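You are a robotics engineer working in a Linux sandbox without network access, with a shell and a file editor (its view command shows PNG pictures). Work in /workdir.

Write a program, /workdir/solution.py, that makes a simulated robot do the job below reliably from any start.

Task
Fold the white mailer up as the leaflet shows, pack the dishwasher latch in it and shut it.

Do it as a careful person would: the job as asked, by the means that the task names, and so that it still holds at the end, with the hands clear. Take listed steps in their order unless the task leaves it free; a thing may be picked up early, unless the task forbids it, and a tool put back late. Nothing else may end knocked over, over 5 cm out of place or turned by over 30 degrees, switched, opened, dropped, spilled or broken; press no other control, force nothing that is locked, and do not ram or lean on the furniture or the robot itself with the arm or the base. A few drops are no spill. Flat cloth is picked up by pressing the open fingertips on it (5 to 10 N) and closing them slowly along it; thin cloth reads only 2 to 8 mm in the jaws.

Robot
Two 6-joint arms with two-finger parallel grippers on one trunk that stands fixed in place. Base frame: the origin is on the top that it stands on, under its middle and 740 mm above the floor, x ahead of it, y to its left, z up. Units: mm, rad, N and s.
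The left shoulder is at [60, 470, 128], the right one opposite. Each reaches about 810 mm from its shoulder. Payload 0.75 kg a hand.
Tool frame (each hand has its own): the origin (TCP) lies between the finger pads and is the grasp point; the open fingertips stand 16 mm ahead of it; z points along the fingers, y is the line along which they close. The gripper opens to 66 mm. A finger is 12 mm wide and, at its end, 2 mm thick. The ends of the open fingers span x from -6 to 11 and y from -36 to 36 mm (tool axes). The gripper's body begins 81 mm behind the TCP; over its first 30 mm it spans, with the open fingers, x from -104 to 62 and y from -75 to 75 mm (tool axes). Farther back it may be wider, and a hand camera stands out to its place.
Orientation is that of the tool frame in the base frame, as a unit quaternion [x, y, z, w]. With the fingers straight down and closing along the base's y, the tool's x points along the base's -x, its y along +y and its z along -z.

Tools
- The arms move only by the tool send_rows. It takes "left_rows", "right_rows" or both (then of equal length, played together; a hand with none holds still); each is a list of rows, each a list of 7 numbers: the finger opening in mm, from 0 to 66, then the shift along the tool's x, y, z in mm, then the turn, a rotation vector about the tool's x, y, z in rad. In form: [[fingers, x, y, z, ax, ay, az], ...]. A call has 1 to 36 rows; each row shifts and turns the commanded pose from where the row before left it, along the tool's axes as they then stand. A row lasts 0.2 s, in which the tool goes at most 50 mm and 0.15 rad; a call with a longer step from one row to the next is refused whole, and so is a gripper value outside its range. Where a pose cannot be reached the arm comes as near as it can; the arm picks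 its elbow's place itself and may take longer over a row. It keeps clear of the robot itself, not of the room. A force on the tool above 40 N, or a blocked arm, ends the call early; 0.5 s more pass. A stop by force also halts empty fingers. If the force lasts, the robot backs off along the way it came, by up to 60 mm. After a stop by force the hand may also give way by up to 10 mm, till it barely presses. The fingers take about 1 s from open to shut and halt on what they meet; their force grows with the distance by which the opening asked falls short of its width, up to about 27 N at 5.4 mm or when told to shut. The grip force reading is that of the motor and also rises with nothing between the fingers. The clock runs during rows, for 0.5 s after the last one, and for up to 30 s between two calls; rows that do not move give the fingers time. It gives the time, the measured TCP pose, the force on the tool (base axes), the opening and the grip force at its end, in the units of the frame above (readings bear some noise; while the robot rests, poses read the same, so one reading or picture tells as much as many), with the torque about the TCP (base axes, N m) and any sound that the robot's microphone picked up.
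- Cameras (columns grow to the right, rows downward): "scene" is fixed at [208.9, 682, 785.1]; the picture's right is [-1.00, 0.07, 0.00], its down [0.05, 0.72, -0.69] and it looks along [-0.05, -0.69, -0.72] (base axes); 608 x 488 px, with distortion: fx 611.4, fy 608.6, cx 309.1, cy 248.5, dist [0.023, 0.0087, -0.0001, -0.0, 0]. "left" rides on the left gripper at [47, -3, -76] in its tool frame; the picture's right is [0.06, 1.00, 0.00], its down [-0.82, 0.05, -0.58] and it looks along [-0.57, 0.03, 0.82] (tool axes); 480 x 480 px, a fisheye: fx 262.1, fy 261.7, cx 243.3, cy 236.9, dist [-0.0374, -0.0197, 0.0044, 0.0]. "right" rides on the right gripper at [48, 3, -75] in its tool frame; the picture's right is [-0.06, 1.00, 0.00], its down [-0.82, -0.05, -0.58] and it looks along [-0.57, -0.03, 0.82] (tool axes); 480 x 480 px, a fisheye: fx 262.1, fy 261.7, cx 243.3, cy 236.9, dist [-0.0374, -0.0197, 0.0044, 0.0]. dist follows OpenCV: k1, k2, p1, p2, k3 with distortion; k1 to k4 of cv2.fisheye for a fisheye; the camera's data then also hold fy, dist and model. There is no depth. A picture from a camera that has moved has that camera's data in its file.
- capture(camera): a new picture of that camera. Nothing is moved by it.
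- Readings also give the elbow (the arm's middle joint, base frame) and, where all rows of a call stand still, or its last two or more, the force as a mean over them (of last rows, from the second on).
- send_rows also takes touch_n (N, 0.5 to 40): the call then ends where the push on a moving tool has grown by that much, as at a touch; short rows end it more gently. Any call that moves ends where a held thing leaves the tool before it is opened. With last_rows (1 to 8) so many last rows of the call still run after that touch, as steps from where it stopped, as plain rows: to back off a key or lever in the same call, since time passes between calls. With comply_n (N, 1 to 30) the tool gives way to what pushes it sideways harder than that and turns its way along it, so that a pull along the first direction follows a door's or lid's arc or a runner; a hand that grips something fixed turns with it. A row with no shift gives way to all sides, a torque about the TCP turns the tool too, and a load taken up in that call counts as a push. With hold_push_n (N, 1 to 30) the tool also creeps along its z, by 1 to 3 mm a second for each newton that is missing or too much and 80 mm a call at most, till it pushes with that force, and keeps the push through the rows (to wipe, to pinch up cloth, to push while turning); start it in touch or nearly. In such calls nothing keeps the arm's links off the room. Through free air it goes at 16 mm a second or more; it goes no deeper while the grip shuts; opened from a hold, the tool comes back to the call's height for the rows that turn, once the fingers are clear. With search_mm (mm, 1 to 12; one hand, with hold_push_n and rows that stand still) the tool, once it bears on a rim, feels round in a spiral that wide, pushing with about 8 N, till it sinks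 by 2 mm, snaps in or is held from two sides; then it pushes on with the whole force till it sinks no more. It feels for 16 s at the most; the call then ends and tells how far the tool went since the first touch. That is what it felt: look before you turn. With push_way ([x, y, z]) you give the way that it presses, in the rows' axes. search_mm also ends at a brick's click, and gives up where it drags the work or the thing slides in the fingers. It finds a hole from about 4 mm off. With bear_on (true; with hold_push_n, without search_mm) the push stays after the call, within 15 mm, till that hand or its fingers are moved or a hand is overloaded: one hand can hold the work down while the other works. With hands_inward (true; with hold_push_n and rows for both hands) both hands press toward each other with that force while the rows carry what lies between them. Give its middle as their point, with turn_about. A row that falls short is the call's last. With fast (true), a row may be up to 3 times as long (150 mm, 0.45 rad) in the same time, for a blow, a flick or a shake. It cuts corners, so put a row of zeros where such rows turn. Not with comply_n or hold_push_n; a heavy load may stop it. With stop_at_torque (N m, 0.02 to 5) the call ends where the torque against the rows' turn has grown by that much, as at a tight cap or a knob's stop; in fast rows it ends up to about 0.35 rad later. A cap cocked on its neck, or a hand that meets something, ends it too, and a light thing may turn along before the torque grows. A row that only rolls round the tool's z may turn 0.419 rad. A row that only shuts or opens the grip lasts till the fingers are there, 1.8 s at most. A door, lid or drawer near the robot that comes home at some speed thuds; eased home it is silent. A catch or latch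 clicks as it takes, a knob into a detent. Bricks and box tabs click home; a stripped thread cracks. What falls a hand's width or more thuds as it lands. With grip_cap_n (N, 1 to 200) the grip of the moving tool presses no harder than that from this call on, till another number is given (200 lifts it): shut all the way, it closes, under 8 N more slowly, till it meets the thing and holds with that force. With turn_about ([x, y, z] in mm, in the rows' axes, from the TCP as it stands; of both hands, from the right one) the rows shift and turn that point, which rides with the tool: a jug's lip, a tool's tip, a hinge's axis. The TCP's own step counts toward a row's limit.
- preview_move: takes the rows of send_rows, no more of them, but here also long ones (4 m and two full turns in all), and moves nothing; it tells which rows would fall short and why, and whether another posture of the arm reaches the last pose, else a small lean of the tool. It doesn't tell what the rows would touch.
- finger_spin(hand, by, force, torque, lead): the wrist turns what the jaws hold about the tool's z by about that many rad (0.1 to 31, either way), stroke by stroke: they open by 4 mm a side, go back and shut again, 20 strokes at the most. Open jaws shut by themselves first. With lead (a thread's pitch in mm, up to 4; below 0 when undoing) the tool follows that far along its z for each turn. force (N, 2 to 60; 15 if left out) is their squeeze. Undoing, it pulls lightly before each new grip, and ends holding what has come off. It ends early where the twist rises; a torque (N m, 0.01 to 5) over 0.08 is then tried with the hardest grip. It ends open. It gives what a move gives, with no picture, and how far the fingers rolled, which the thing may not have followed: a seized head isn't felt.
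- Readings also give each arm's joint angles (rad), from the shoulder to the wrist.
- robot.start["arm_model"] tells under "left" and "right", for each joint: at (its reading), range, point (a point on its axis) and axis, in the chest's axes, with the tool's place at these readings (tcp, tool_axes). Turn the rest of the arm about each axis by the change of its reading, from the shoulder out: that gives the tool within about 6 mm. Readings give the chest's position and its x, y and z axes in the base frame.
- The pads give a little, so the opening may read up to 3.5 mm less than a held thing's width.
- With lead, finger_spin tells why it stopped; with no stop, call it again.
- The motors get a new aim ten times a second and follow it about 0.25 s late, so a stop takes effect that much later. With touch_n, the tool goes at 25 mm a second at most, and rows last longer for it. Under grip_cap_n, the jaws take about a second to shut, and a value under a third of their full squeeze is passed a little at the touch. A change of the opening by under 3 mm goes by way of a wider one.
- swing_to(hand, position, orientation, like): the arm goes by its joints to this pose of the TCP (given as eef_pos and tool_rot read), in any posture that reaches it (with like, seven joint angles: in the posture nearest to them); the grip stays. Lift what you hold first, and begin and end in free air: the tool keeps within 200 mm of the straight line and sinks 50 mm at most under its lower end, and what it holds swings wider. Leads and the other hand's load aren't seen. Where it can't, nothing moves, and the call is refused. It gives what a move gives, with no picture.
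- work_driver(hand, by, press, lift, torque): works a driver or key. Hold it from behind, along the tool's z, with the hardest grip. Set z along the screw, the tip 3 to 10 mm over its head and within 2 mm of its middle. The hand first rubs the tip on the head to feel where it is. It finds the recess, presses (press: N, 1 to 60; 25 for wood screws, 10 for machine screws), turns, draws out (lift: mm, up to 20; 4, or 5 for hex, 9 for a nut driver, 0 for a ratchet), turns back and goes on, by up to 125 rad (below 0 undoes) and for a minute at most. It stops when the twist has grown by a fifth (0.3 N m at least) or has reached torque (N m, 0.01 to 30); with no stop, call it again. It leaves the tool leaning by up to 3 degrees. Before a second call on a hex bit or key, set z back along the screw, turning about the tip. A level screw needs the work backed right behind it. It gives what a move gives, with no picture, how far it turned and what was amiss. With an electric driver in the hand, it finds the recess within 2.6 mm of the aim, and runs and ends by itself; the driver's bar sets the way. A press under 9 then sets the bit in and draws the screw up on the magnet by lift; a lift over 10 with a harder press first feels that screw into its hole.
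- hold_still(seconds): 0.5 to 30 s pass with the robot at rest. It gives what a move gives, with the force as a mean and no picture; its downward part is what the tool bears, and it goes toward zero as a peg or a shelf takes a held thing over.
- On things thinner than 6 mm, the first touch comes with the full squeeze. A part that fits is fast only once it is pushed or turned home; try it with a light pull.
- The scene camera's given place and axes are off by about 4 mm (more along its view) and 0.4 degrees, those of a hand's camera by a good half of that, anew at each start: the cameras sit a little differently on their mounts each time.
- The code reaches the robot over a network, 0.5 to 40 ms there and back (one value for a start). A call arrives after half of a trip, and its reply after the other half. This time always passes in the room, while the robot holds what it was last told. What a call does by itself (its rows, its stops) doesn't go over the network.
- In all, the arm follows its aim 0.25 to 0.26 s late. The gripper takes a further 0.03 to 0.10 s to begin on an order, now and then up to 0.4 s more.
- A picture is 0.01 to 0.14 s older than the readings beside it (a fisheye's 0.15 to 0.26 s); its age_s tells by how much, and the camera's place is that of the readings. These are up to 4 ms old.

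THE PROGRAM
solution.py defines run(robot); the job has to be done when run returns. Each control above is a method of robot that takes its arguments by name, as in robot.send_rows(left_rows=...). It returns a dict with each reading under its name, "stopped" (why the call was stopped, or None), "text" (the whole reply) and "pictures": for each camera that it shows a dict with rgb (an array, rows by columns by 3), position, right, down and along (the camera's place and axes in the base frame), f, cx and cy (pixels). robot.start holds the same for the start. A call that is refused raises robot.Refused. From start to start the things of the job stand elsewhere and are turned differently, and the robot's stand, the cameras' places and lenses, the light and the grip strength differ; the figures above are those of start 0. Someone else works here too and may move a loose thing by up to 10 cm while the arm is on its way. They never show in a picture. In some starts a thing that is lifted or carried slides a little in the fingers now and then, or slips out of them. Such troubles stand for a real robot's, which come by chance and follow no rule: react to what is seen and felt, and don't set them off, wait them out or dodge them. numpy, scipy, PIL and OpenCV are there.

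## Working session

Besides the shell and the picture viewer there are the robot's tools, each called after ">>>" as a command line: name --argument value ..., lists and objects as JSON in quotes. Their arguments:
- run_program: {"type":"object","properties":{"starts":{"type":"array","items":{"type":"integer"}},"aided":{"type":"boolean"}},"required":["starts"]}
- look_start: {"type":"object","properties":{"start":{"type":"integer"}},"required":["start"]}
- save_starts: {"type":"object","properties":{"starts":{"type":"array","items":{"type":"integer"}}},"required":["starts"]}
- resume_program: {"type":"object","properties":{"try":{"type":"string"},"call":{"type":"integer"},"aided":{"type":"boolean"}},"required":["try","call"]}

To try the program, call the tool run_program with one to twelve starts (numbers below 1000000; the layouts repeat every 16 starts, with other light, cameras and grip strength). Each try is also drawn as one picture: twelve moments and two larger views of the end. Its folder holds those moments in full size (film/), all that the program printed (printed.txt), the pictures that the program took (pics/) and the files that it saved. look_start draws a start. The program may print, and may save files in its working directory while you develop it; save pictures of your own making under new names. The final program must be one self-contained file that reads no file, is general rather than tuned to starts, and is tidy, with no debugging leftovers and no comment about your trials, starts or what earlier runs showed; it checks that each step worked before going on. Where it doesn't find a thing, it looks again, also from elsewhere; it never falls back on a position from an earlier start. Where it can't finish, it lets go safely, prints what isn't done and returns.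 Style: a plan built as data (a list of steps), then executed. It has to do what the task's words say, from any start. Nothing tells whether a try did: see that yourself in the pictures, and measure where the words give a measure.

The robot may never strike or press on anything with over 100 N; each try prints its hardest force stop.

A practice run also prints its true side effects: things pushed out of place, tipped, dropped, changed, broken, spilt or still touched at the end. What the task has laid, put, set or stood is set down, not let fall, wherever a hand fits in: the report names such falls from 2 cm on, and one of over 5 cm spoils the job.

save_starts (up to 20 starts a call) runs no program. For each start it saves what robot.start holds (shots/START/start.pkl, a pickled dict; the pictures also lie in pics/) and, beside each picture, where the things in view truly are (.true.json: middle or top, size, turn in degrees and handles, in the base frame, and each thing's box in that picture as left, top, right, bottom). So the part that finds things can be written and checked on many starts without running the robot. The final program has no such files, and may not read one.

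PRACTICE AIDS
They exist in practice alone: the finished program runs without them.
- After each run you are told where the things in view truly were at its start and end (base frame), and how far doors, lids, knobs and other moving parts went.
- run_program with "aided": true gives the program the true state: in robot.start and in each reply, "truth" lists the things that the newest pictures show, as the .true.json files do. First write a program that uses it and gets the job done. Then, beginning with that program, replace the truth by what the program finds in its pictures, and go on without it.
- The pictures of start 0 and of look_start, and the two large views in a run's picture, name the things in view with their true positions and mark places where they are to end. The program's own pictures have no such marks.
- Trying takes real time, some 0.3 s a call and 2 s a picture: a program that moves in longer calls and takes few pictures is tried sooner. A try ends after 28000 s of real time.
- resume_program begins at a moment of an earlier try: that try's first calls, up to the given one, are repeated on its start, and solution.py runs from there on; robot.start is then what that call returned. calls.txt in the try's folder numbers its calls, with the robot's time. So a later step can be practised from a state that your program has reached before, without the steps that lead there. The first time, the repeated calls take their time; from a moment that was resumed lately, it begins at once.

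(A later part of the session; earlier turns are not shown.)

View /workdir/tmp/leaf.png

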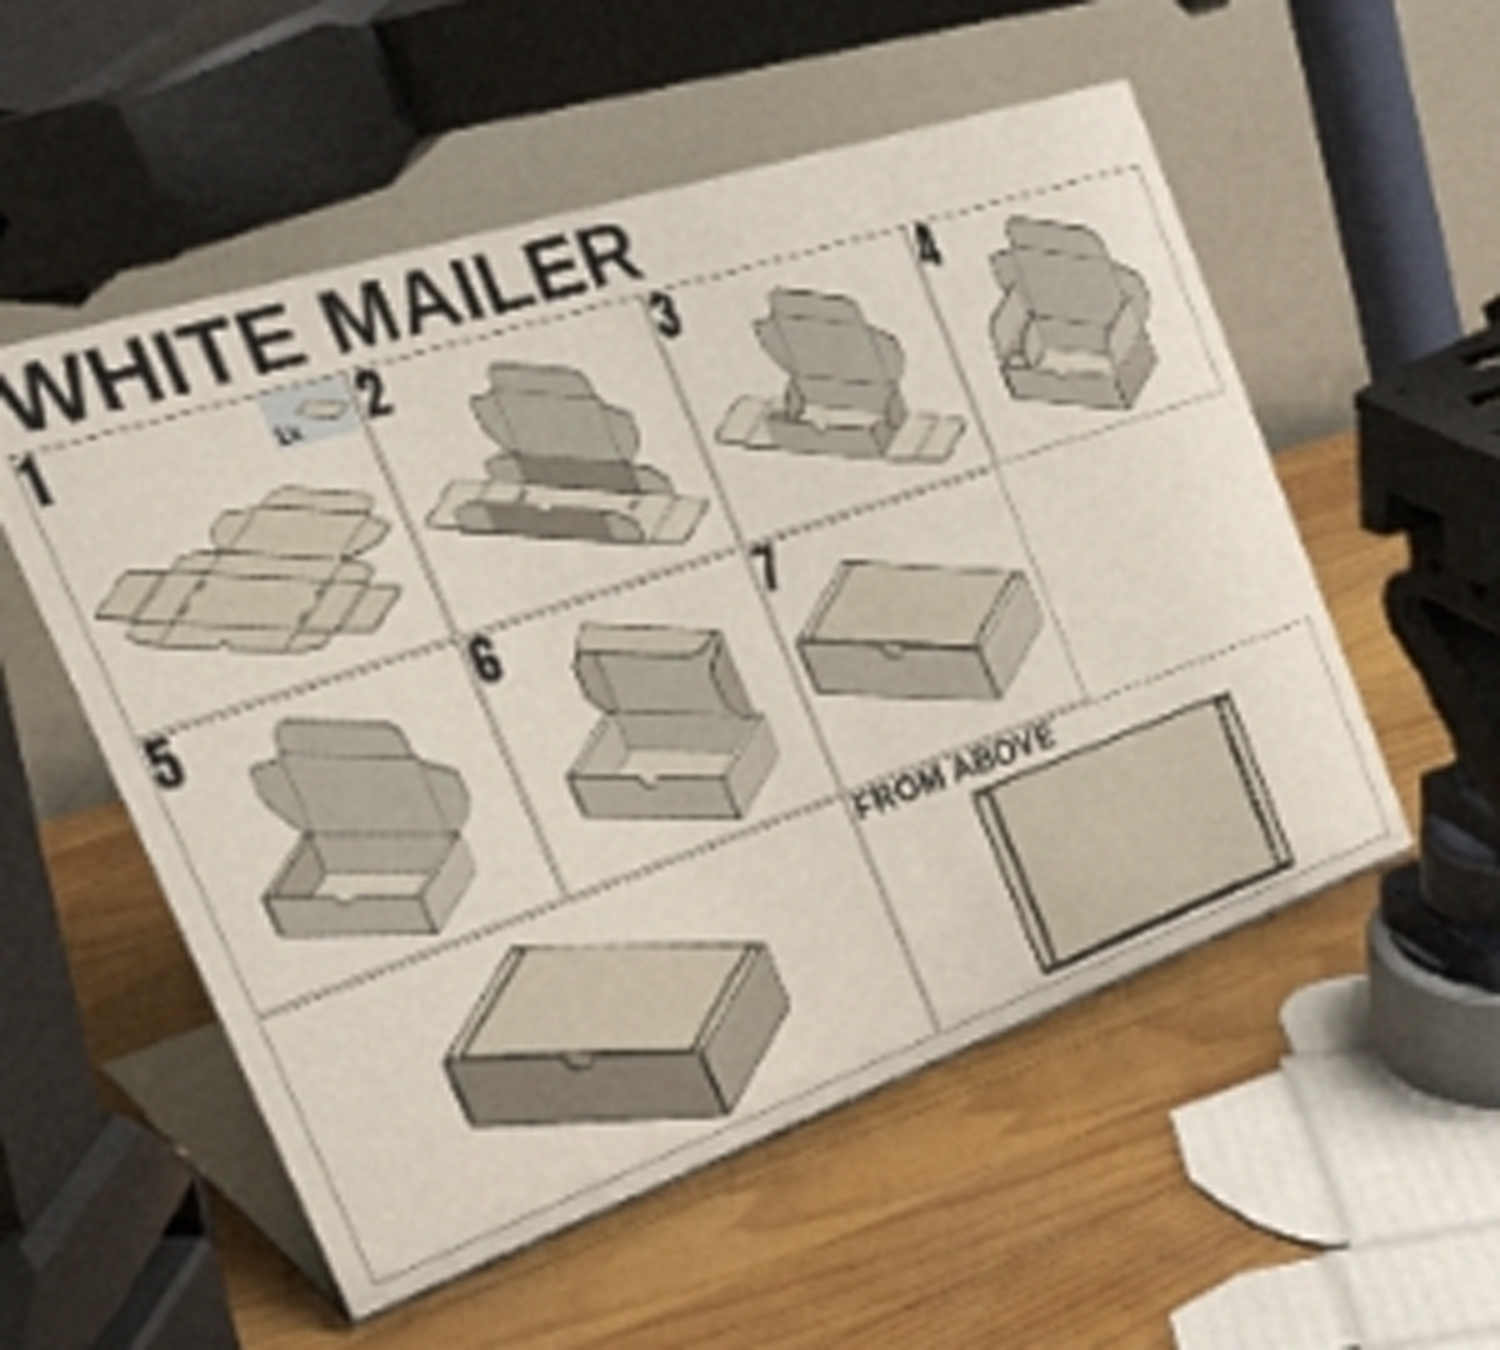

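```bash
cd /workdir; python3 -c "import mujoco; print(mujoco.__version__)"; python3 - <<'E'
import json
names={}
for i in range(16):
    for c in ['scene','left','right']:
        for t in json.load(open(f'shots/{i}/pics/000_{c}.true.json'))['things']: names.setdefault(t['name'],t)
for n in names: print(n)
E
cat > solution.py <<'E'
import numpy as np, time, pickle
from scipy.spatial.transform import Rotation as Rot
def pose(r,h): return np.array(r[h+'_eef_pos']), Rot.from_quat(r[h+'_tool_rot']).as_matrix()
def rows_to(p,R,p1,R1,g,step=40,ang=0.14):
    rv=Rot.from_matrix(R.T@R1).as_rotvec()
    n=max(1,int(np.ceil(max(np.linalg.norm(p1-p)/step,np.linalg.norm(rv)/ang))))
    out=[]
    for i in range(n):
        Ri=R@Rot.from_rotvec(rv*i/n).as_matrix()
        out.append([g,*(Ri.T@(p1-p)/n),*(rv/n)])
    return out
def run(robot):
    print([a for a in dir(robot) if not a.startswith('_')])
    r=robot.start
    for t in r['truth']: print(t)
    p,R=pose(r,'right')
    R1=Rot.from_euler('z',90,degrees=True).as_matrix()@np.diag([-1,1,-1.])
    R1=Rot.from_euler('x',0,degrees=True).as_matrix()@R1
    rows=rows_to(p,R,np.array([150,-130,160.]),np.array([[0,1,0],[1,0,0],[0,0,-1.]])@np.diag([-1,-1,1.]),66)
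    print(robot.preview_move(right_rows=rows))
    t=time.time()
    r=robot.send_rows(right_rows=rows)
    print(time.time()-t, r.keys(), r['pictures'].keys(), type(r['pictures']))
    print(r['text'])
    t=time.time()
    r=robot.capture(camera='right')
    print(time.time()-t, r.keys(), r['text'])
    for t in r['truth']: print(t)
    r=robot.capture(camera='scene')
    r=robot.hold_still(seconds=1)
    print(r['text'], r.keys())
E
```

```text
3.10.0
white mailer
dishwasher latch
white mailer inside
white mailer front wall
white mailer right front ear
white mailer right outer wall
white mailer left front ear
white mailer right wall top
white mailer right inner wall
white mailer left outer wall
white mailer back wall
white mailer right back ear
white mailer left wall top
white mailer left inner wall
white mailer left back ear
white mailer lid
white mailer left lid wing
white mailer right lid wing
white mailer tuck flap
mailer leaflet
```

>>> run_program --starts '[14]' --aided true

```text
start 14: the program ran to its end; ended at 5 s after 5 calls; force stops 0; side effects: none; picture: runs/002_start14/film.png
truly, at the start (base frame, mm): white mailer middle [275.0, -146.0, 2.0], turned 82.0 degrees; dishwasher latch middle [162.0, 182.0, 12.0], turned -111.0 degrees; white mailer inside top [271.0, -145.0, 3.0], turned 82.0 degrees; white mailer right inner wall middle [299.0, 29.0, 2.0], turned to 0.0 degrees (shut 90.0, open 0.0); white mailer right wall top middle [295.0, 1.0, 2.0], turned to 0.0 degrees (shut 90.0, open 0.0); white mailer right outer wall middle [291.0, -28.0, 2.0], turned to -0.0 degrees (shut 90.0, open 0.0); white mailer right front ear middle [370.0, -43.0, 2.0], turned to -0.0 degrees (shut 90.0, open 0.0); white mailer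 right back ear middle [210.0, -21.0, 2.0], turned to 0.0 degrees (shut 90.0, open 0.0); white mailer front wall middle [356.0, -157.0, 2.0], turned to -0.0 degrees (shut 90.0, open 0.0); white mailer left outer wall middle [259.0, -264.0, 2.0], turned to -0.0 degrees (shut 90.0, open 0.0); white mailer right lid wing middle [126.0, -24.0, 2.0], turned to 0.0 degrees (shut 90.0, open 0.0); white mailer left front ear middle [339.0, -270.0, 2.0], turned to -0.0 degrees (shut 90.0, open 0.0); white mailer back wall middle [193.0, -135.0, 2.0], turned to -0.0 degrees (shut 90.0, open 0.0); white mailer left wall top middle [255.0, -292.0, 2.0], turned to 0.0 degrees (shut 90.0, open 0.0); white mailer left back ear middle [179.0, -248.0, 2.0], turned to 0.0 degrees (shut 90.0, open 0.0); white mailer left inner wall middle [251.0, -320.0, 2.0], turned to 0.0 degrees (shut 90.0, open 0.0)
truly, at the end (base frame, mm): white mailer middle [275.0, -146.0, 2.0], turned 82.0 degrees; dishwasher latch middle [162.0, 182.0, 12.0], turned -111.0 degrees; white mailer inside top [271.0, -145.0, 3.0], turned 82.0 degrees; white mailer lid middle [114.0, -124.0, 2.0], turned to -0.0 degrees (shut 90.0, open 0.0); white mailer back wall middle [193.0, -135.0, 2.0], turned to -0.0 degrees (shut 90.0, open 0.0); white mailer left lid wing middle [99.0, -223.0, 2.0], turned to 0.0 degrees (shut 90.0, open 0.0); white mailer right lid wing middle [126.0, -24.0, 2.0], turned to 0.0 degrees (shut 90.0, open 0.0); white mailer tuck flap middle [38.0, -113.0, 2.0], turned to -0.0 degrees (shut 90.0, open 0.0); white mailer left back ear middle [179.0, -248.0, 2.0], turned to 0.0 degrees (shut 90.0, open 0.0); white mailer right back ear middle [210.0, -21.0, 2.0], turned to 0.0 degrees (shut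 90.0, open 0.0); white mailer right inner wall middle [299.0, 29.0, 2.0], turned to 0.0 degrees (shut 90.0, open 0.0); white mailer right wall top middle [295.0, 1.0, 2.0], turned to 0.0 degrees (shut 90.0, open 0.0); white mailer right outer wall middle [291.0, -28.0, 2.0], turned to -0.0 degrees (shut 90.0, open 0.0); white mailer right front ear middle [370.0, -43.0, 2.0], turned to -0.0 degrees (shut 90.0, open 0.0); white mailer left outer wall middle [259.0, -264.0, 2.0], turned to -0.0 degrees (shut 90.0, open 0.0); white mailer left wall top middle [255.0, -292.0, 2.0], turned to 0.0 degrees (shut 90.0, open 0.0)
truly, parts that move: white mailer right inner wall turns from 90 (shut) to 0 (open) degrees: 0 at the start, 0 to 0 on the way, 0 at the end; white mailer right wall top turns from 90 (shut) to 0 (open) degrees: 0 at the start, 0 to 0 on the way, 0 at the end; white mailer right outer wall turns from 90 (shut) to 0 (open) degrees: -0 at the start, -0 to -0 on the way, -0 at the end; white mailer right front ear turns from 90 (shut) to 0 (open) degrees: -0 at the start, -0 to -0 on the way, -0 at the end; white mailer right back ear turns from 90 (shut) to 0 (open) degrees: 0 at the start, 0 to 0 on the way, 0 at the end; white mailer front wall turns from 90 (shut) to 0 (open) degrees: -0 at the start, -0 to -0 on the way, -0 at the end; white mailer left outer wall turns from 90 (shut) to 0 (open) degrees: -0 at the start, -0 to -0 on the way, -0 at the end; white mailer right lid wing turns from 90 (shut) to 0 (open) degrees: 0 at the start, 0 to 0 on the way, 0 at the end
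', 'axis': [0.99, -0.14, 0.0], 'pivot': [205.0, -46.0, 2.0], 'now': 0.0, 'shut_open': [90.0, 0.0]}
{'name': 'white mailer right inner wall', 'centre': [299.0, 29.0, 2.0], 'handles': [[301.0, 46.0, 2.0]], 'moves': 'turns', 'axis': [0.99, -0.14, 0.0], 'pivot': [295.0, 4.0, 2.0], 'now': 0.0, 'shut_open': [90.0, 0.0]}
{'name': 'white mailer right wall top', 'centre': [295.0, 1.0, 2.0], 'moves': 'turns', 'axis': [0.99, -0.14, 0.0], 'pivot': [294.0, -3.0, 2.0], 'now': 0.0, 'shut_open': [90.0, 0.0]}
{'name': 'white mailer right outer wall', 'centre': [291.0, -28.0, 2.0], 'moves': 'turns', 'axis': [0.99, -0.14, 0.0], 'pivot': [287.0, -53.0, 2.0], 'now': -0.0, 'shut_open': [90.0, 0.0]}
{'name': 'white mailer right front ear', 'centre': [370.0, -43.0, 2.0], 'handles': [[369.0, -23.0, 2.0]], 'moves': 'turns', 'axis': [0.99, -0.14, 0.0], 'pivot': [369.0, -68.0, 2.0], 'now': -0.0, 'shut_open': [90.0, 0.0]}
{'name': 'white mailer left outer wall', 'centre': [259.0, -264.0, 2.0], 'moves': 'turns', 'axis': [-0.99, 0.14, 0.0], 'pivot': [262.0, -238.0, 2.0], 'now': -0.0, 'shut_open': [90.0, 0.0]}
{'name': 'white mailer left wall top', 'centre': [255.0, -292.0, 2.0], 'moves': 'turns', 'axis': [-0.99, 0.14, 0.0], 'pivot': [255.0, -289.0, 2.0], 'now': 0.0, 'shut_open': [90.0, 0.0]}
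time_s: 4.7
left_eef_pos: [347.1, 58.7, 202.5]
left_tool_rot: [0.004, 1.0, 0.01, -0.007]
left_ft_force: [1.0, -1.7, 0.4]
left_mean force: [1.56, -2.04, 1.35]
left_wrist_torque: [0.03, 0.05, 0.0]
left_finger_gap: 66.0
left_finger_force: 0.0
left_joint angles: [0.962, 0.567, 0.0, 0.826, 0.0, 1.775, 0.955]
left_elbow: [181.0, 296.8, 348.9]
right_eef_pos: [151.0, -131.0, 163.6]
right_tool_rot: [-0.703, 0.711, -0.002, 0.005]
right_ft_force: [0.1, 0.5, 2.2]
right_mean force: [0.36, 0.71, 2.41]
right_wrist_torque: [-0.06, 0.05, -0.09]
right_finger_gap: 66.0
right_finger_force: 0.0
right_joint angles: [1.314, -0.009, 0.0, 1.798, -0.01, 1.347, -0.243]
right_elbow: [74.0, -415.0, 428.8]
chest position: [0.0, -0.0, 128.1]
chest axes: [[1.0, 0.0, 0.0], [0.0, 1.0, 0.0], [0.0, 0.0, 1.0]] dict_keys(['stopped', 'text', 'time_s', 'left_eef_pos', 'left_tool_rot', 'left_ft_force', 'left_mean force', 'left_wrist_torque', 'left_finger_gap', 'left_finger_force', 'left_joint angles', 'left_elbow', 'right_eef_pos', 'right_tool_rot', 'right_ft_force', 'right_mean force', 'right_wrist_torque', 'right_finger_gap', 'right_finger_force', 'right_joint angles', 'right_elbow', 'chest position', 'chest axes', 'truth', 'pictures'])
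```

```bash
cd /workdir; ls runs/* ; ls runs/002_start14/pics; cat runs/002_start14/calls.txt; grep -v "^{'name" runs/002_start14/printed.txt | cut -c1-600 | head -40; grep -E "wing|tuck|lid" runs/002_start14/printed.txt | cut -c1-300
```

```text
calls.txt
film
film.png
pics
printed.txt
solution.py
000_left.json
000_left.png
000_right.json
000_right.png
000_scene.json
000_scene.png
003_right.json
003_right.png
004_scene.json
004_scene.png
1 0.1 s preview_move
2 3.0 s send_rows
3 3.1 s capture
4 3.1 s capture
5 4.7 s hold_still
['Refused', 'start']
{'stopped': None, 'text': 'every row is in reach', 'every row is in reach': '', 'truth': [{'name': 'white mailer', 'centre': [275.0, -146.0, 2.0], 'size': [186.0, 113.0, 3.0], 'yaw': 82.0, 'tilt': 0, 'foot_top_z': [0.0, 3.0]}, {'name': 'dishwasher latch', 'centre': [162.0, 182.0, 12.0], 'size': [93.0, 40.0, 24.0], 'yaw': -111.0, 'tilt': 0, 'foot_top_z': [0.0, 24.0]}, {'name': 'white mailer inside', 'top': [271.0, -145.0, 3.0], 'size': [142.0, 86.0], 'yaw': 82.0}, {'name': 'white mailer right inner wall', 'centre': [299.0, 29.0, 2.0], 'handles': [[301.0, 46.0, 2.0]], 'moves': 'turns', 'axis': [
2.175262928009033 dict_keys(['stopped', 'text', 'time_s', 'left_eef_pos', 'left_tool_rot', 'left_ft_force', 'left_wrist_torque', 'left_finger_gap', 'left_finger_force', 'left_joint angles', 'left_elbow', 'right_eef_pos', 'right_tool_rot', 'right_ft_force', 'right_wrist_torque', 'right_finger_gap', 'right_finger_force', 'right_joint angles', 'right_elbow', "right joints allow a turn about the tool's z of", 'chest position', 'chest axes', 'truth', 'pictures']) dict_keys([]) <class 'dict'>
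time_s: 3.0
left_eef_pos: [347.1, 58.7, 202.6]
left_tool_rot: [0.004, 1.0, 0.01, -0.007]
left_ft_force: [1.9, -1.5, 1.2]
left_wrist_torque: [0.0, 0.07, -0.02]
left_finger_gap: 66.0
left_finger_force: 0.0
left_joint angles: [0.962, 0.567, 0.0, 0.824, 0.0, 1.775, 0.955]
left_elbow: [181.0, 296.8, 348.9]
right_eef_pos: [150.9, -130.9, 164.1]
right_tool_rot: [-0.702, 0.712, -0.002, 0.005]
right_ft_force: [0.1, 0.8, 1.4]
right_wrist_torque: [-0.04, 0.04, -0.11]
right_finger_gap: 66.0
right_finger_force: 0.0
right_joint angles: [1.314, -0.009, 0.0, 1.796, -0.009, 1.349, -0.241]
right_elbow: [74.0, -415.0, 428.8]
right joints allow a turn about the tool's z of: [3.316, -2.793]
chest position: [0.0, -0.0, 128.1]
chest axes: [[1.0, 0.0, 0.0], [0.0, 1.0, 0.0], [0.0, 0.0, 1.0]]
1.553431749343872 dict_keys(['stopped', 'text', 'taken', 'truth', 'pictures']) taken
time_s: 4.7
left_eef_pos: [347.1, 58.7, 202.5]
left_tool_rot: [0.004, 1.0, 0.01, -0.007]
left_ft_force: [1.0, -1.7, 0.4]
left_mean force: [1.56, -2.04, 1.35]
left_wrist_torque: [0.03, 0.05, 0.0]
left_finger_gap: 66.0
left_finger_force: 0.0
left_joint angles: [0.962, 0.567, 0.0, 0.826, 0.0, 1.775, 0.955]
left_elbow: [181.0, 296.8, 348.9]
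right_eef_pos: [151.0, -131.0, 163.6]
right_tool_rot: [-0.703, 0.711, -0.002, 0.005]
right_ft_force: [0.1, 0.5, 2.2]
right_mean force: [0.36, 0.71, 2.41]
right_wrist_torque: [-0.06, 0.05, -0.09]
right_finger_gap: 66.0
{'name': 'white mailer right lid wing', 'centre': [126.0, -24.0, 2.0], 'handles': [[116.0, -7.0, 2.0]], 'moves': 'turns', 'axis': [0.99, -0.14, 0.0], 'pivot': [127.0, -43.0, 2.0], 'now': 0.0, 'shut_open': [90.0, 0.0]}
{'stopped': None, 'text': 'every row is in reach', 'every row is in reach': '', 'truth': [{'name': 'white mailer', 'centre': [275.0, -146.0, 2.0], 'size': [186.0, 113.0, 3.0], 'yaw': 82.0, 'tilt': 0, 'foot_top_z': [0.0, 3.0]}, {'name': 'dishwasher latch', 'centre': [162.0, 182.0, 12.0], 'size': [93.
{'name': 'white mailer lid', 'centre': [114.0, -124.0, 2.0], 'moves': 'turns', 'axis': [0.14, 0.99, 0.0], 'pivot': [168.0, -131.0, 2.0], 'now': -0.0, 'shut_open': [90.0, 0.0]}
{'name': 'white mailer left lid wing', 'centre': [99.0, -223.0, 2.0], 'handles': [[84.0, -237.0, 2.0]], 'moves': 'turns', 'axis': [-0.99, 0.14, 0.0], 'pivot': [104.0, -205.0, 2.0], 'now': 0.0, 'shut_open': [90.0, 0.0]}
{'name': 'white mailer right lid wing', 'centre': [126.0, -24.0, 2.0], 'handles': [[116.0, -7.0, 2.0]], 'moves': 'turns', 'axis': [0.99, -0.14, 0.0], 'pivot': [127.0, -43.0, 2.0], 'now': 0.0, 'shut_open': [90.0, 0.0]}
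{'name': 'white mailer tuck flap', 'centre': [38.0, -113.0, 2.0], 'handles': [[24.0, -112.0, 2.0]], 'moves': 'turns', 'axis': [0.14, 0.99, 0.0], 'pivot': [60.0, -116.0, 2.0], 'now': -0.0, 'shut_open': [90.0, 0.0]}
```

View /workdir/runs/002_start14/pics/003_right.png

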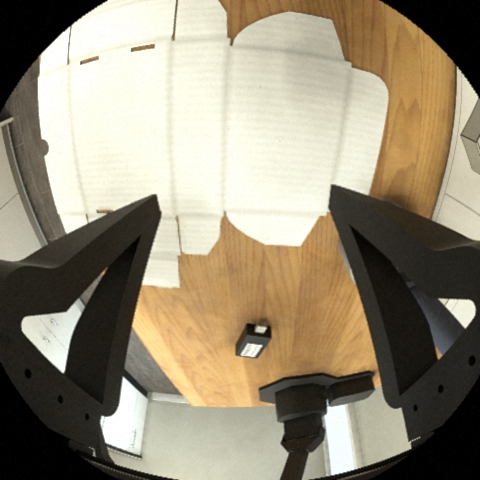

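View /workdir/runs/002_start14/film.png

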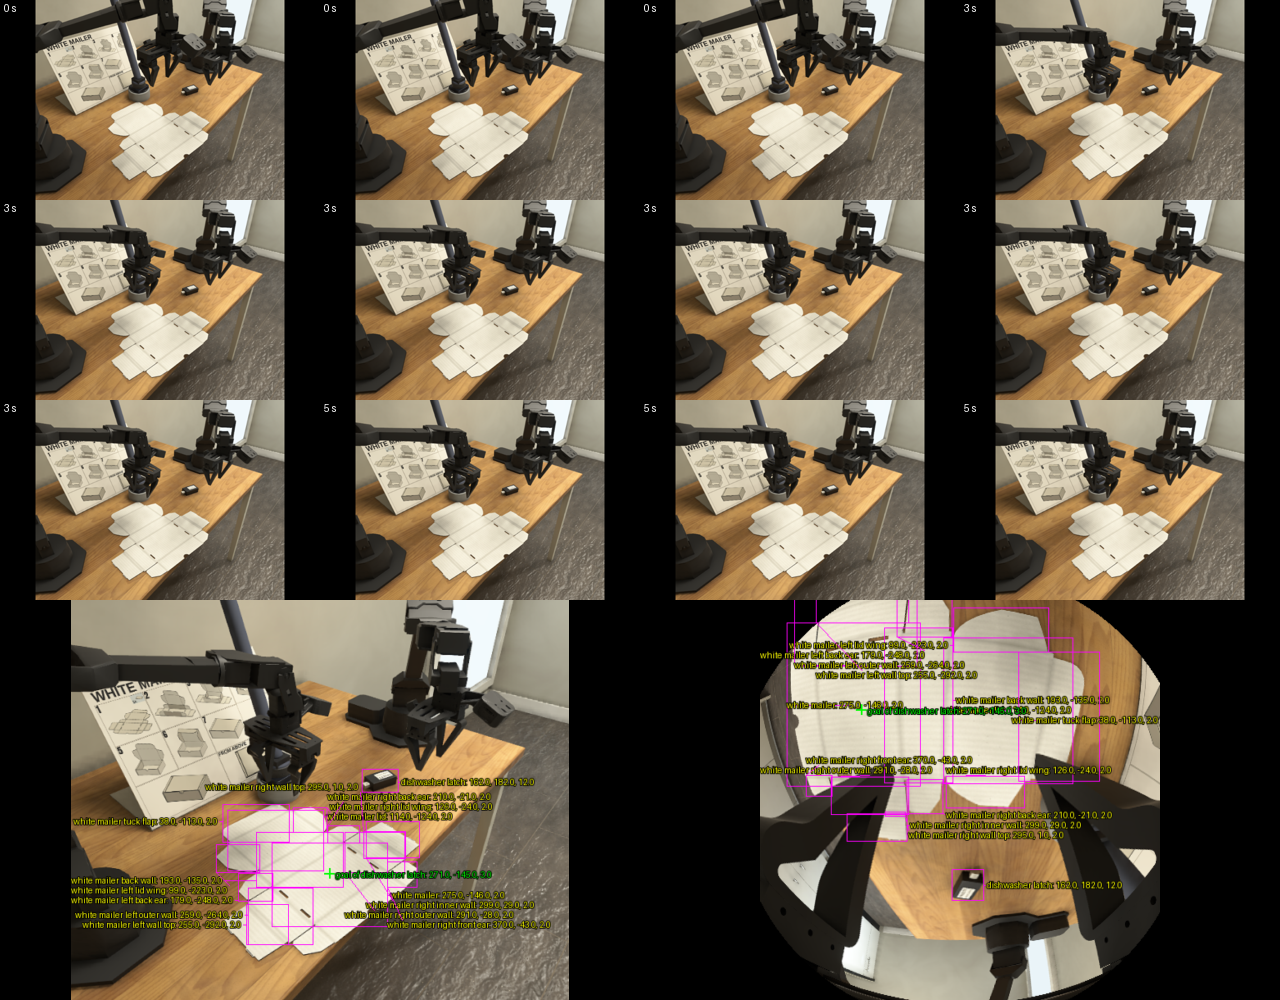

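```bash
cd /workdir; cat > geo.py <<'E'
import json,pickle,numpy as np,cv2
def truths(i):
    T={}
    for c in ['scene','left','right']:
        for t in json.load(open(f'shots/{i}/pics/000_{c}.true.json'))['things']: T[t['name']]=t
    return T
def Rz(a): return np.array([[np.cos(a),-np.sin(a),0],[np.sin(a),np.cos(a),0],[0,0,1]])
def proj(cam,P):
    P=np.asarray(P,float)-np.array(cam['position'])
    x=P@np.array(cam['right']);y=P@np.array(cam['down']);z=P@np.array(cam['along'])
    d=cam['dist']
    if cam['model']=='fisheye':
        r=np.hypot(x,y)+1e-9;t=np.arctan2(r,z);td=t*(1+d[0]*t**2+d[1]*t**4+d[2]*t**6+d[3]*t**8)
        a=x/r*td;b=y/r*td
    else:
        a=x/z;b=y/z;r2=a*a+b*b;k=1+d[0]*r2+d[1]*r2**2+d[4]*r2**3
        a,b=a*k+2*d[2]*a*b+d[3]*(r2+2*a*a),b*k+d[2]*(r2+2*b*b)+2*d[3]*a*b
    return np.stack([cam['f']*a+cam['cx'],cam['fy']*b+cam['cy']],-1)
E
python3 - <<'E'
from geo import *
from collections import defaultdict
# refine yaw by the panel centres
acc=defaultdict(list)
poses={}
for i in range(16):
    T=truths(i); m=T['white mailer']; c=np.array(m['centre']); yaw=np.radians(m['yaw']-90)
    num=[]
    for n,t in T.items():
        if 'pivot' not in t: continue
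        for k in ['centre','pivot']:
            p=Rz(yaw).T@(np.array(t[k])-c)
            if any(s in n for s in ['front wall','back wall','tuck']) or n.endswith('lid'): num.append((np.arctan(p[1]/p[0]),p[0]**2))
            elif 'outer' in n or 'top' in n or 'inner' in n: num.append((np.arctan(-p[0]/p[1]),p[1]**2))
    num=np.array(num); yaw+=np.average(num[:,0],weights=num[:,1])
    poses[i]=(c,yaw)
    for n,t in T.items():
        for k in ['centre','pivot','top']:
            if k in t: acc[n,k].append(Rz(yaw).T@(np.array(t[k])-c))
        if 'handles' in t: acc[n,'h'].append(Rz(yaw).T@(np.array(t['handles'][0])-c))
    if 'mailer leaflet' in T: print(i,T['mailer leaflet'])
for k,v in acc.items(): print(k,np.round(np.mean(v,0),1),np.round(np.std(v,0),1),len(v))
pickle.dump(poses,open('tmp/poses.pkl','wb'))
ims=[]
for i in [14,7]:
    c,yaw=poses[i]; cam=json.load(open(f'shots/{i}/pics/000_scene.json')); im=cv2.imread(f'shots/{i}/pics/000_scene.png')
    s=2.0
    X,Y=np.meshgrid(np.arange(-280,130,1/s),np.arange(-220,220,1/s),indexing='ij')
    P=np.stack([X,Y,0*X+1],-1)@Rz(yaw).T+c
    uv=proj(cam,P).astype(np.float32)
    ims.append(cv2.remap(im,uv[...,0],uv[...,1],cv2.INTER_CUBIC))
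cv2.imwrite('tmp/rect.png',np.hstack(ims))
E
```

```text
4 {'name': 'mailer leaflet', 'centre': [459.0, 30.0, 133.0], 'size': [420.0, 193.0, 265.0], 'yaw': -106.0, 'tilt': 0, 'foot_top_z': [0.0, 265.0], 'box': [404, 67, 519, 232]}
('white mailer', 'centre') [0. 0. 0.] [0. 0. 0.] 16
('dishwasher latch', 'centre') [-59.7 308.2  10. ] [118.6  62.1   0. ] 16
('white mailer inside', 'top') [-4.2  0.   1. ] [0.3 0.3 0. ] 16
('white mailer front wall', 'centre') [81.7  0.   0. ] [0.3 0.4 0. ] 16
('white mailer front wall', 'pivot') [56.4  0.   0. ] [0.3 0.4 0. ] 16
('white mailer right front ear', 'centre') [ 80.5 114.5   0. ] [0.3 0.4 0. ] 15
('white mailer right front ear', 'pivot') [82.6 90.1  0. ] [0.3 0.4 0. ] 15
('white mailer right front ear', 'h') [ 76.6 134.5   0. ] [0.3 0.5 0. ] 15
('white mailer right outer wall', 'centre') [ -0.2 119.1   0. ] [0.2 0.4 0. ] 14
('white mailer right outer wall', 'pivot') [-0.2 93.5  0. ] [0.5 0.4 0. ] 14
('white mailer left front ear', 'centre') [  80.6 -114.5    0. ] [0.4 0.4 0. ] 16
('white mailer left front ear', 'pivot') [ 82.6 -89.9   0. ] [0.4 0.4 0. ] 16
('white mailer left front ear', 'h') [  76.6 -134.5    0. ] [0.4 0.3 0. ] 16
('white mailer right wall top', 'centre') [-1.00e-01  1.48e+02  0.00e+00] [0.4 0.3 0. ] 14
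('white mailer right wall top', 'pivot') [ -0.3 144.5   0. ] [0.3 0.3 0. ] 14
('white mailer right inner wall', 'centre') [-1.000e-01  1.763e+02  0.000e+00] [0.3 0.4 0. ] 13
('white mailer right inner wall', 'pivot') [-1.000e-01  1.511e+02  0.000e+00] [0.4 0.4 0. ] 13
('white mailer right inner wall', 'h') [-1.000e-01  1.936e+02  0.000e+00] [0.4 0.4 0. ] 13
('white mailer left outer wall', 'centre') [-1.000e-01 -1.191e+02  0.000e+00] [0.3 0.4 0. ] 16
('white mailer left outer wall', 'pivot') [ -0.1 -93.3   0. ] [0.3 0.5 0. ] 16
('white mailer back wall', 'centre') [-82.2   0.1   0. ] [0.4 0.4 0. ] 16
('white mailer back wall', 'pivot') [-56.6   0.    0. ] [0.4 0.4 0. ] 16
('white mailer right back ear', 'centre') [-80.7 114.7   0. ] [0.4 0.2 0. ] 12
('white mailer right back ear', 'pivot') [-82.8  89.8   0. ] [0.2 0.4 0. ] 12
('white mailer right back ear', 'h') [-76.7 134.5   0. ] [0.2 0.3 0. ] 12
('white mailer left wall top', 'centre') [-1.000e-01 -1.478e+02  0.000e+00] [0.4 0.5 0. ] 16
('white mailer left wall top', 'pivot') [  -0.2 -144.3    0. ] [0.3 0.4 0. ] 16
('white mailer left inner wall', 'centre') [-1.000e-01 -1.762e+02  0.000e+00] [0.4 0.4 0. ] 16
('white mailer left inner wall', 'pivot') [-1.000e-01 -1.512e+02  0.000e+00] [0.4 0.3 0. ] 16
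('white mailer left inner wall', 'h') [  -0.2 -193.4    0. ] [0.3 0.4 0. ] 16
('white mailer left back ear', 'centre') [ -80.9 -114.5    0. ] [0.4 0.4 0. ] 15
('white mailer left back ear', 'pivot') [-82.9 -90.    0. ] [0.4 0.4 0. ] 15
('white mailer left back ear', 'h') [ -76.8 -134.5    0. ] [0.4 0.3 0. ] 15
('white mailer lid', 'centre') [-162.7   -0.     0. ] [0.4 0.2 0. ] 7
('white mailer lid', 'pivot') [-1.077e+02  1.000e-01  0.000e+00] [0.5 0.3 0. ] 7
('white mailer left lid wing', 'centre') [-164.2 -100.6    0. ] [0.5 0.3 0. ] 8
('white mailer left lid wing', 'pivot') [-160.9  -82.1    0. ] [0.4 0.4 0. ] 8
('white mailer left lid wing', 'h') [-176.3 -116.     0. ] [0.3 0.4 0. ] 8
('white mailer right lid wing', 'centre') [-164.1  100.5    0. ] [0.2 0.2 0. ] 4
('white mailer right lid wing', 'pivot') [-160.7   81.8    0. ] [0.3 0.3 0. ] 4
('white mailer right lid wing', 'h') [-176.5  116.1    0. ] [0.1 0.3 0. ] 4
('white mailer tuck flap', 'centre') [-240.3   -0.4    0. ] [0. 0. 0.] 1
('white mailer tuck flap', 'pivot') [-218.1   -0.5    0. ] [0. 0. 0.] 1
('white mailer tuck flap', 'h') [-2.539e+02 -2.000e-01  0.000e+00] [0. 0. 0.] 1
('mailer leaflet', 'centre') [-379.3  -37.9  131. ] [0. 0. 0.] 1
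```

View /workdir/tmp/rect.png

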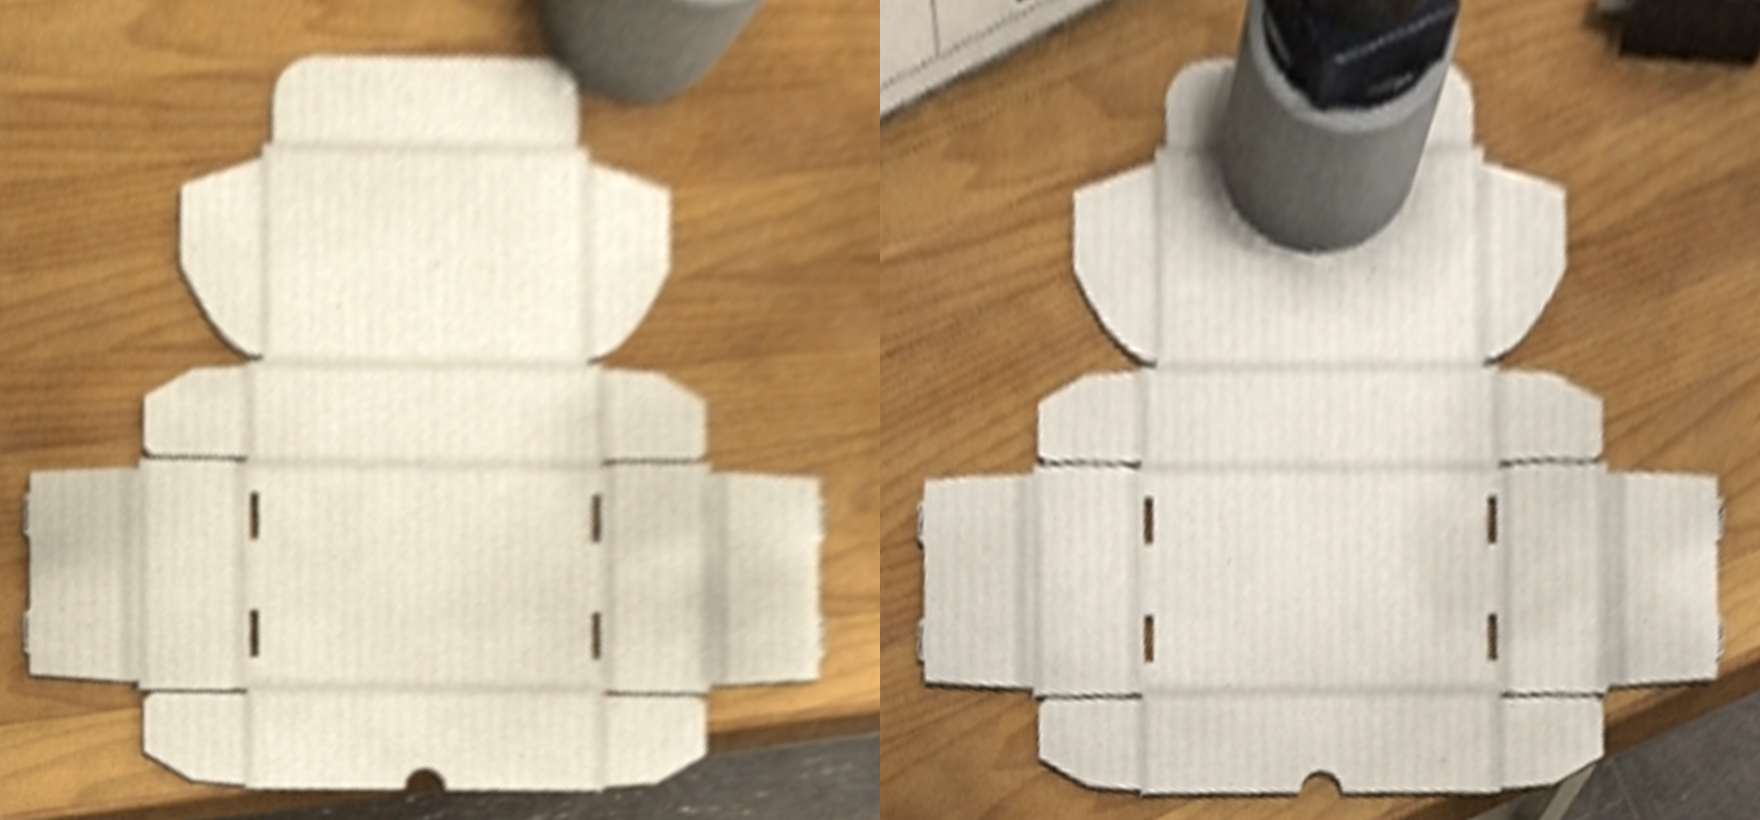

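```bash
cd /workdir
cat > dev.py <<'E'
import numpy as np, time, pickle, cv2, os
from scipy.spatial.transform import Rotation as Rot
np.set_printoptions(precision=1,suppress=True,linewidth=200)
def Rz(a): return Rot.from_euler('z',a,degrees=True).as_matrix()
def Ry(a): return Rot.from_euler('y',a,degrees=True).as_matrix()
def Rx(a): return Rot.from_euler('x',a,degrees=True).as_matrix()
def unit(v): v=np.asarray(v,float); return v/np.linalg.norm(v)
def frame(z,x):
    z=unit(z); x=np.asarray(x,float); x=unit(x-z*(x@z)); return np.stack([x,np.cross(z,x),z],1)
def pose(r,h): return np.array(r[h+'_eef_pos']), Rot.from_quat(r[h+'_tool_rot']).as_matrix()
class Dev:
    def __init__(s,robot):
        s.robot=robot; s.r=robot.start
        s.cmd={h:pose(s.r,h) for h in('left','right')}; s.g={h:66 for h in s.cmd}
    def rows(s,h,way,step,ang):
        p,R=s.cmd[h]; out=[]
        for p1,R1,g in way:
            p1=np.asarray(p1,float)
            rv=Rot.from_matrix(R.T@R1).as_rotvec()
            n=max(1,int(np.ceil(max(np.linalg.norm(p1-p)/step,np.linalg.norm(rv)/ang))))
            for i in range(n):
                Ri=R@Rot.from_rotvec(rv*i/n).as_matrix()
                out.append([float(g),*map(float,Ri.T@(p1-p)/n),*map(float,rv/n)])
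            p,R=p1,R1
        s.cmd[h]=(p,R); s.g[h]=g
        return out
    def go(s,step=40,ang=0.14,kw={},**ways):
        rows={h:s.rows(h,w,step,ang) for h,w in ways.items()}
        n=max(map(len,rows.values()))
        for h in rows: rows[h]+=[[s.g[h],0,0,0,0,0,0]]*(n-len(rows[h]))
        for i in range(0,n,36):
            s.r=s.robot.send_rows(**{h+'_rows':v[i:i+36] for h,v in rows.items()},**kw)
            if s.r['stopped']: print('STOP',s.r['stopped'])
        return s.r
    def show(s,h,tag=''):
        p,R=pose(s.r,h); pc,Rc=s.cmd[h]
        print(tag,h,'read',p,'err',p-pc,np.degrees(Rot.from_matrix(R@Rc.T).as_rotvec()),'F',s.r[h+'_ft_force'],'gap',s.r[h+'_finger_gap'])
E
cat > solution.py <<'E'
import os,sys
print(os.getcwd(), os.listdir('.'), os.path.exists('/workdir/dev.py'))
sys.path.insert(0,'/workdir')
from dev import *
def run(robot):
    d=Dev(robot)
    Rl=frame([0,-0.8,-0.6],[0,-0.6,0.8])
    Rl=frame([0,-np.cos(.6),np.sin(.6)*-1],[0,0,1])
    # left camera looks level toward -y
    Rl=frame([0,-0.82,0.0],[0,0,-1])@Ry(35)
    d.go(left=[([330,110,110],Rl,66)],right=[([330,-30,150],frame([0,0,-1],[-1,0,0]),66)])
    d.show('left');d.show('right')
    robot.capture(camera='left')
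    for a,g in((-90,66),(-90,0),(90,0),(90,66),(0,0)):
        d.go(right=[([330,-30,150],Rz(a/2)@frame([0,0,-1],[-1,0,0]),g),([330,-30,150],Rz(a)@frame([0,0,-1],[-1,0,0]),g)]+[([330,-30,150],Rz(a)@frame([0,0,-1],[-1,0,0]),g)]*5)
        d.show('right')
        robot.capture(camera='left')
    robot.capture(camera='right')
    open('test.txt','w').write('a')
E
```

```text
(no output)
```

>>> run_program --starts '[14]'

```text
start 14: the program ran to its end; ended at 27 s after 13 calls; force stops 0; side effects: none; picture: runs/003_start14/film.png
truly, at the start (base frame, mm): white mailer middle [275.0, -146.0, 2.0], turned 82.0 degrees; dishwasher latch middle [162.0, 182.0, 12.0], turned -111.0 degrees; white mailer inside top [271.0, -145.0, 3.0], turned 82.0 degrees; white mailer right inner wall middle [299.0, 29.0, 2.0], turned to 0.0 degrees (shut 90.0, open 0.0); white mailer right wall top middle [295.0, 1.0, 2.0], turned to 0.0 degrees (shut 90.0, open 0.0); white mailer right outer wall middle [291.0, -28.0, 2.0], turned to -0.0 degrees (shut 90.0, open 0.0); white mailer right front ear middle [370.0, -43.0, 2.0], turned to -0.0 degrees (shut 90.0, open 0.0); white mailer right back ear middle [210.0, -21.0, 2.0], turned to 0.0 degrees (shut 90.0, open 0.0); white mailer front wall middle [356.0, -157.0, 2.0], turned to -0.0 degrees (shut 90.0, open 0.0); white mailer left outer wall middle [259.0, -264.0, 2.0], turned to -0.0 degrees (shut 90.0, open 0.0); white mailer right lid wing middle [126.0, -24.0, 2.0], turned to 0.0 degrees (shut 90.0, open 0.0); white mailer left front ear middle [339.0, -270.0, 2.0], turned to -0.0 degrees (shut 90.0, open 0.0); white mailer back wall middle [193.0, -135.0, 2.0], turned to -0.0 degrees (shut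 90.0, open 0.0); white mailer left wall top middle [255.0, -292.0, 2.0], turned to 0.0 degrees (shut 90.0, open 0.0); white mailer left back ear middle [179.0, -248.0, 2.0], turned to 0.0 degrees (shut 90.0, open 0.0); white mailer left inner wall middle [251.0, -320.0, 2.0], turned to 0.0 degrees (shut 90.0, open 0.0)
truly, at the end (base frame, mm): white mailer middle [275.0, -146.0, 2.0], turned 82.0 degrees; dishwasher latch middle [162.0, 182.0, 12.0], turned -111.0 degrees; white mailer inside top [271.0, -145.0, 3.0], turned 82.0 degrees; white mailer right inner wall middle [299.0, 29.0, 2.0], turned to 0.0 degrees (shut 90.0, open 0.0); white mailer right outer wall middle [291.0, -28.0, 2.0], turned to -0.0 degrees (shut 90.0, open 0.0); white mailer right front ear middle [370.0, -43.0, 2.0], turned to -0.0 degrees (shut 90.0, open 0.0); white mailer right wall top middle [295.0, 1.0, 2.0], turned to 0.0 degrees (shut 90.0, open 0.0); white mailer right back ear middle [210.0, -21.0, 2.0], turned to 0.0 degrees (shut 90.0, open 0.0); white mailer front wall middle [356.0, -157.0, 2.0], turned to -0.0 degrees (shut 90.0, open 0.0); white mailer back wall middle [193.0, -135.0, 2.0], turned to -0.0 degrees (shut 90.0, open 0.0); white mailer right lid wing middle [126.0, -24.0, 2.0], turned to 0.0 degrees (shut 90.0, open 0.0); white mailer lid middle [114.0, -124.0, 2.0], turned to -0.0 degrees (shut 90.0, open 0.0); white mailer left front ear middle [339.0, -270.0, 2.0], turned to -0.0 degrees (shut 90.0, open 0.0); white mailer left outer wall middle [259.0, -264.0, 2.0], turned to -0.0 degrees (shut 90.0, open 0.0); white mailer left back ear middle [179.0, -248.0, 2.0], turned to 0.0 degrees (shut 90.0, open 0.0); white mailer left wall top middle [255.0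, -292.0, 2.0], turned to 0.0 degrees (shut 90.0, open 0.0)
truly, parts that move: white mailer right inner wall turns from 90 (shut) to 0 (open) degrees: 0 at the start, 0 to 0 on the way, 0 at the end; white mailer right wall top turns from 90 (shut) to 0 (open) degrees: 0 at the start, 0 to 0 on the way, 0 at the end; white mailer right outer wall turns from 90 (shut) to 0 (open) degrees: -0 at the start, -0 to -0 on the way, -0 at the end; white mailer right front ear turns from 90 (shut) to 0 (open) degrees: -0 at the start, -0 to -0 on the way, -0 at the end; white mailer right back ear turns from 90 (shut) to 0 (open) degrees: 0 at the start, 0 to 0 on the way, 0 at the end; white mailer front wall turns from 90 (shut) to 0 (open) degrees: -0 at the start, -0 to -0 on the way, -0 at the end; white mailer left outer wall turns from 90 (shut) to 0 (open) degrees: -0 at the start, -0 to -0 on the way, -0 at the end; white mailer right lid wing turns from 90 (shut) to 0 (open) degrees: 0 at the start, 0 to 0 on the way, 0 at the end
/workdir/runs/003_start14 ['.link', 'solution.py', 'printed.txt', 'pics'] True
 left read [329.7 107.3 116.6] err [-0.3 -2.7  6.6] [-0.5 -0.6  0.1] F [0.2, -0.8, 1.8] gap 66.0
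 right read [329.5 -32.8 150.4] err [-0.5 -2.8  0.4] [-0.5  0.2  0.2] F [-5.4, -8.8, -2.1] gap 66.0
 right read [331.5 -29.5 149.5] err [ 1.5  0.5 -0.5] [0.2 0.  0.2] F [0.8, 0.5, 1.0] gap 66.0
 right read [331.5 -29.5 149.3] err [ 1.5  0.5 -0.7] [0.  0.  0.2] F [0.9, 1.7, 0.6] gap 0.0
 right read [331.1 -31.4 148.5] err [ 1.1 -1.4 -1.5] [-0.7  0.1 -0.5] F [-4.7, -7.2, -1.8] gap 0.0
 right read [331.6 -29.9 148.9] err [ 1.6  0.1 -1.1] [-0.3 -0.2 -0.5] F [-0.3, -0.5, 1.3] gap 66.0
 right read [331.4 -30.5 148.9] err [ 1.4 -0.5 -1.1] [-0.6 -0.1  0.2] F [-2.1, -4.6, -0.9] gap 0.0
```

```bash
cd /workdir; cat > mont.py <<'E'
import sys,cv2,numpy as np,glob
# mont.py out cols scale files...
out,cols,sc=sys.argv[1],int(sys.argv[2]),float(sys.argv[3])
fs=sys.argv[4:]
ims=[]
for f in fs:
    im=cv2.imread(f); im=cv2.resize(im,None,fx=sc,fy=sc,interpolation=cv2.INTER_CUBIC if sc>1 else cv2.INTER_AREA)
    cv2.putText(im,f.split('/')[-1][:-4],(3,14),0,0.5,(0,255,255),1); ims.append(im)
H=max(i.shape[0] for i in ims);W=max(i.shape[1] for i in ims)
ims=[cv2.copyMakeBorder(i,0,H-i.shape[0],0,W-i.shape[1],0) for i in ims]
while len(ims)%cols: ims.append(ims[0]*0)
cv2.imwrite(out,np.vstack([np.hstack(ims[i:i+cols]) for i in range(0,len(ims),cols)]))
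E
ls runs/003_start14 runs/003_start14/pics; python3 mont.py tmp/a.png 3 1.1 $(ls runs/003_start14/pics/*_left.png | tail -n +2)
```

```text
runs/003_start14:
calls.txt
film
film.png
pics
printed.txt
solution.py
test.txt

runs/003_start14/pics:
000_left.json
000_left.png
000_right.json
000_right.png
000_scene.json
000_scene.png
002_left.json
002_left.png
005_left.json
005_left.png
007_left.json
007_left.png
010_left.json
010_left.png
012_left.json
012_left.png
015_left.json
015_left.png
016_right.json
016_right.png
```

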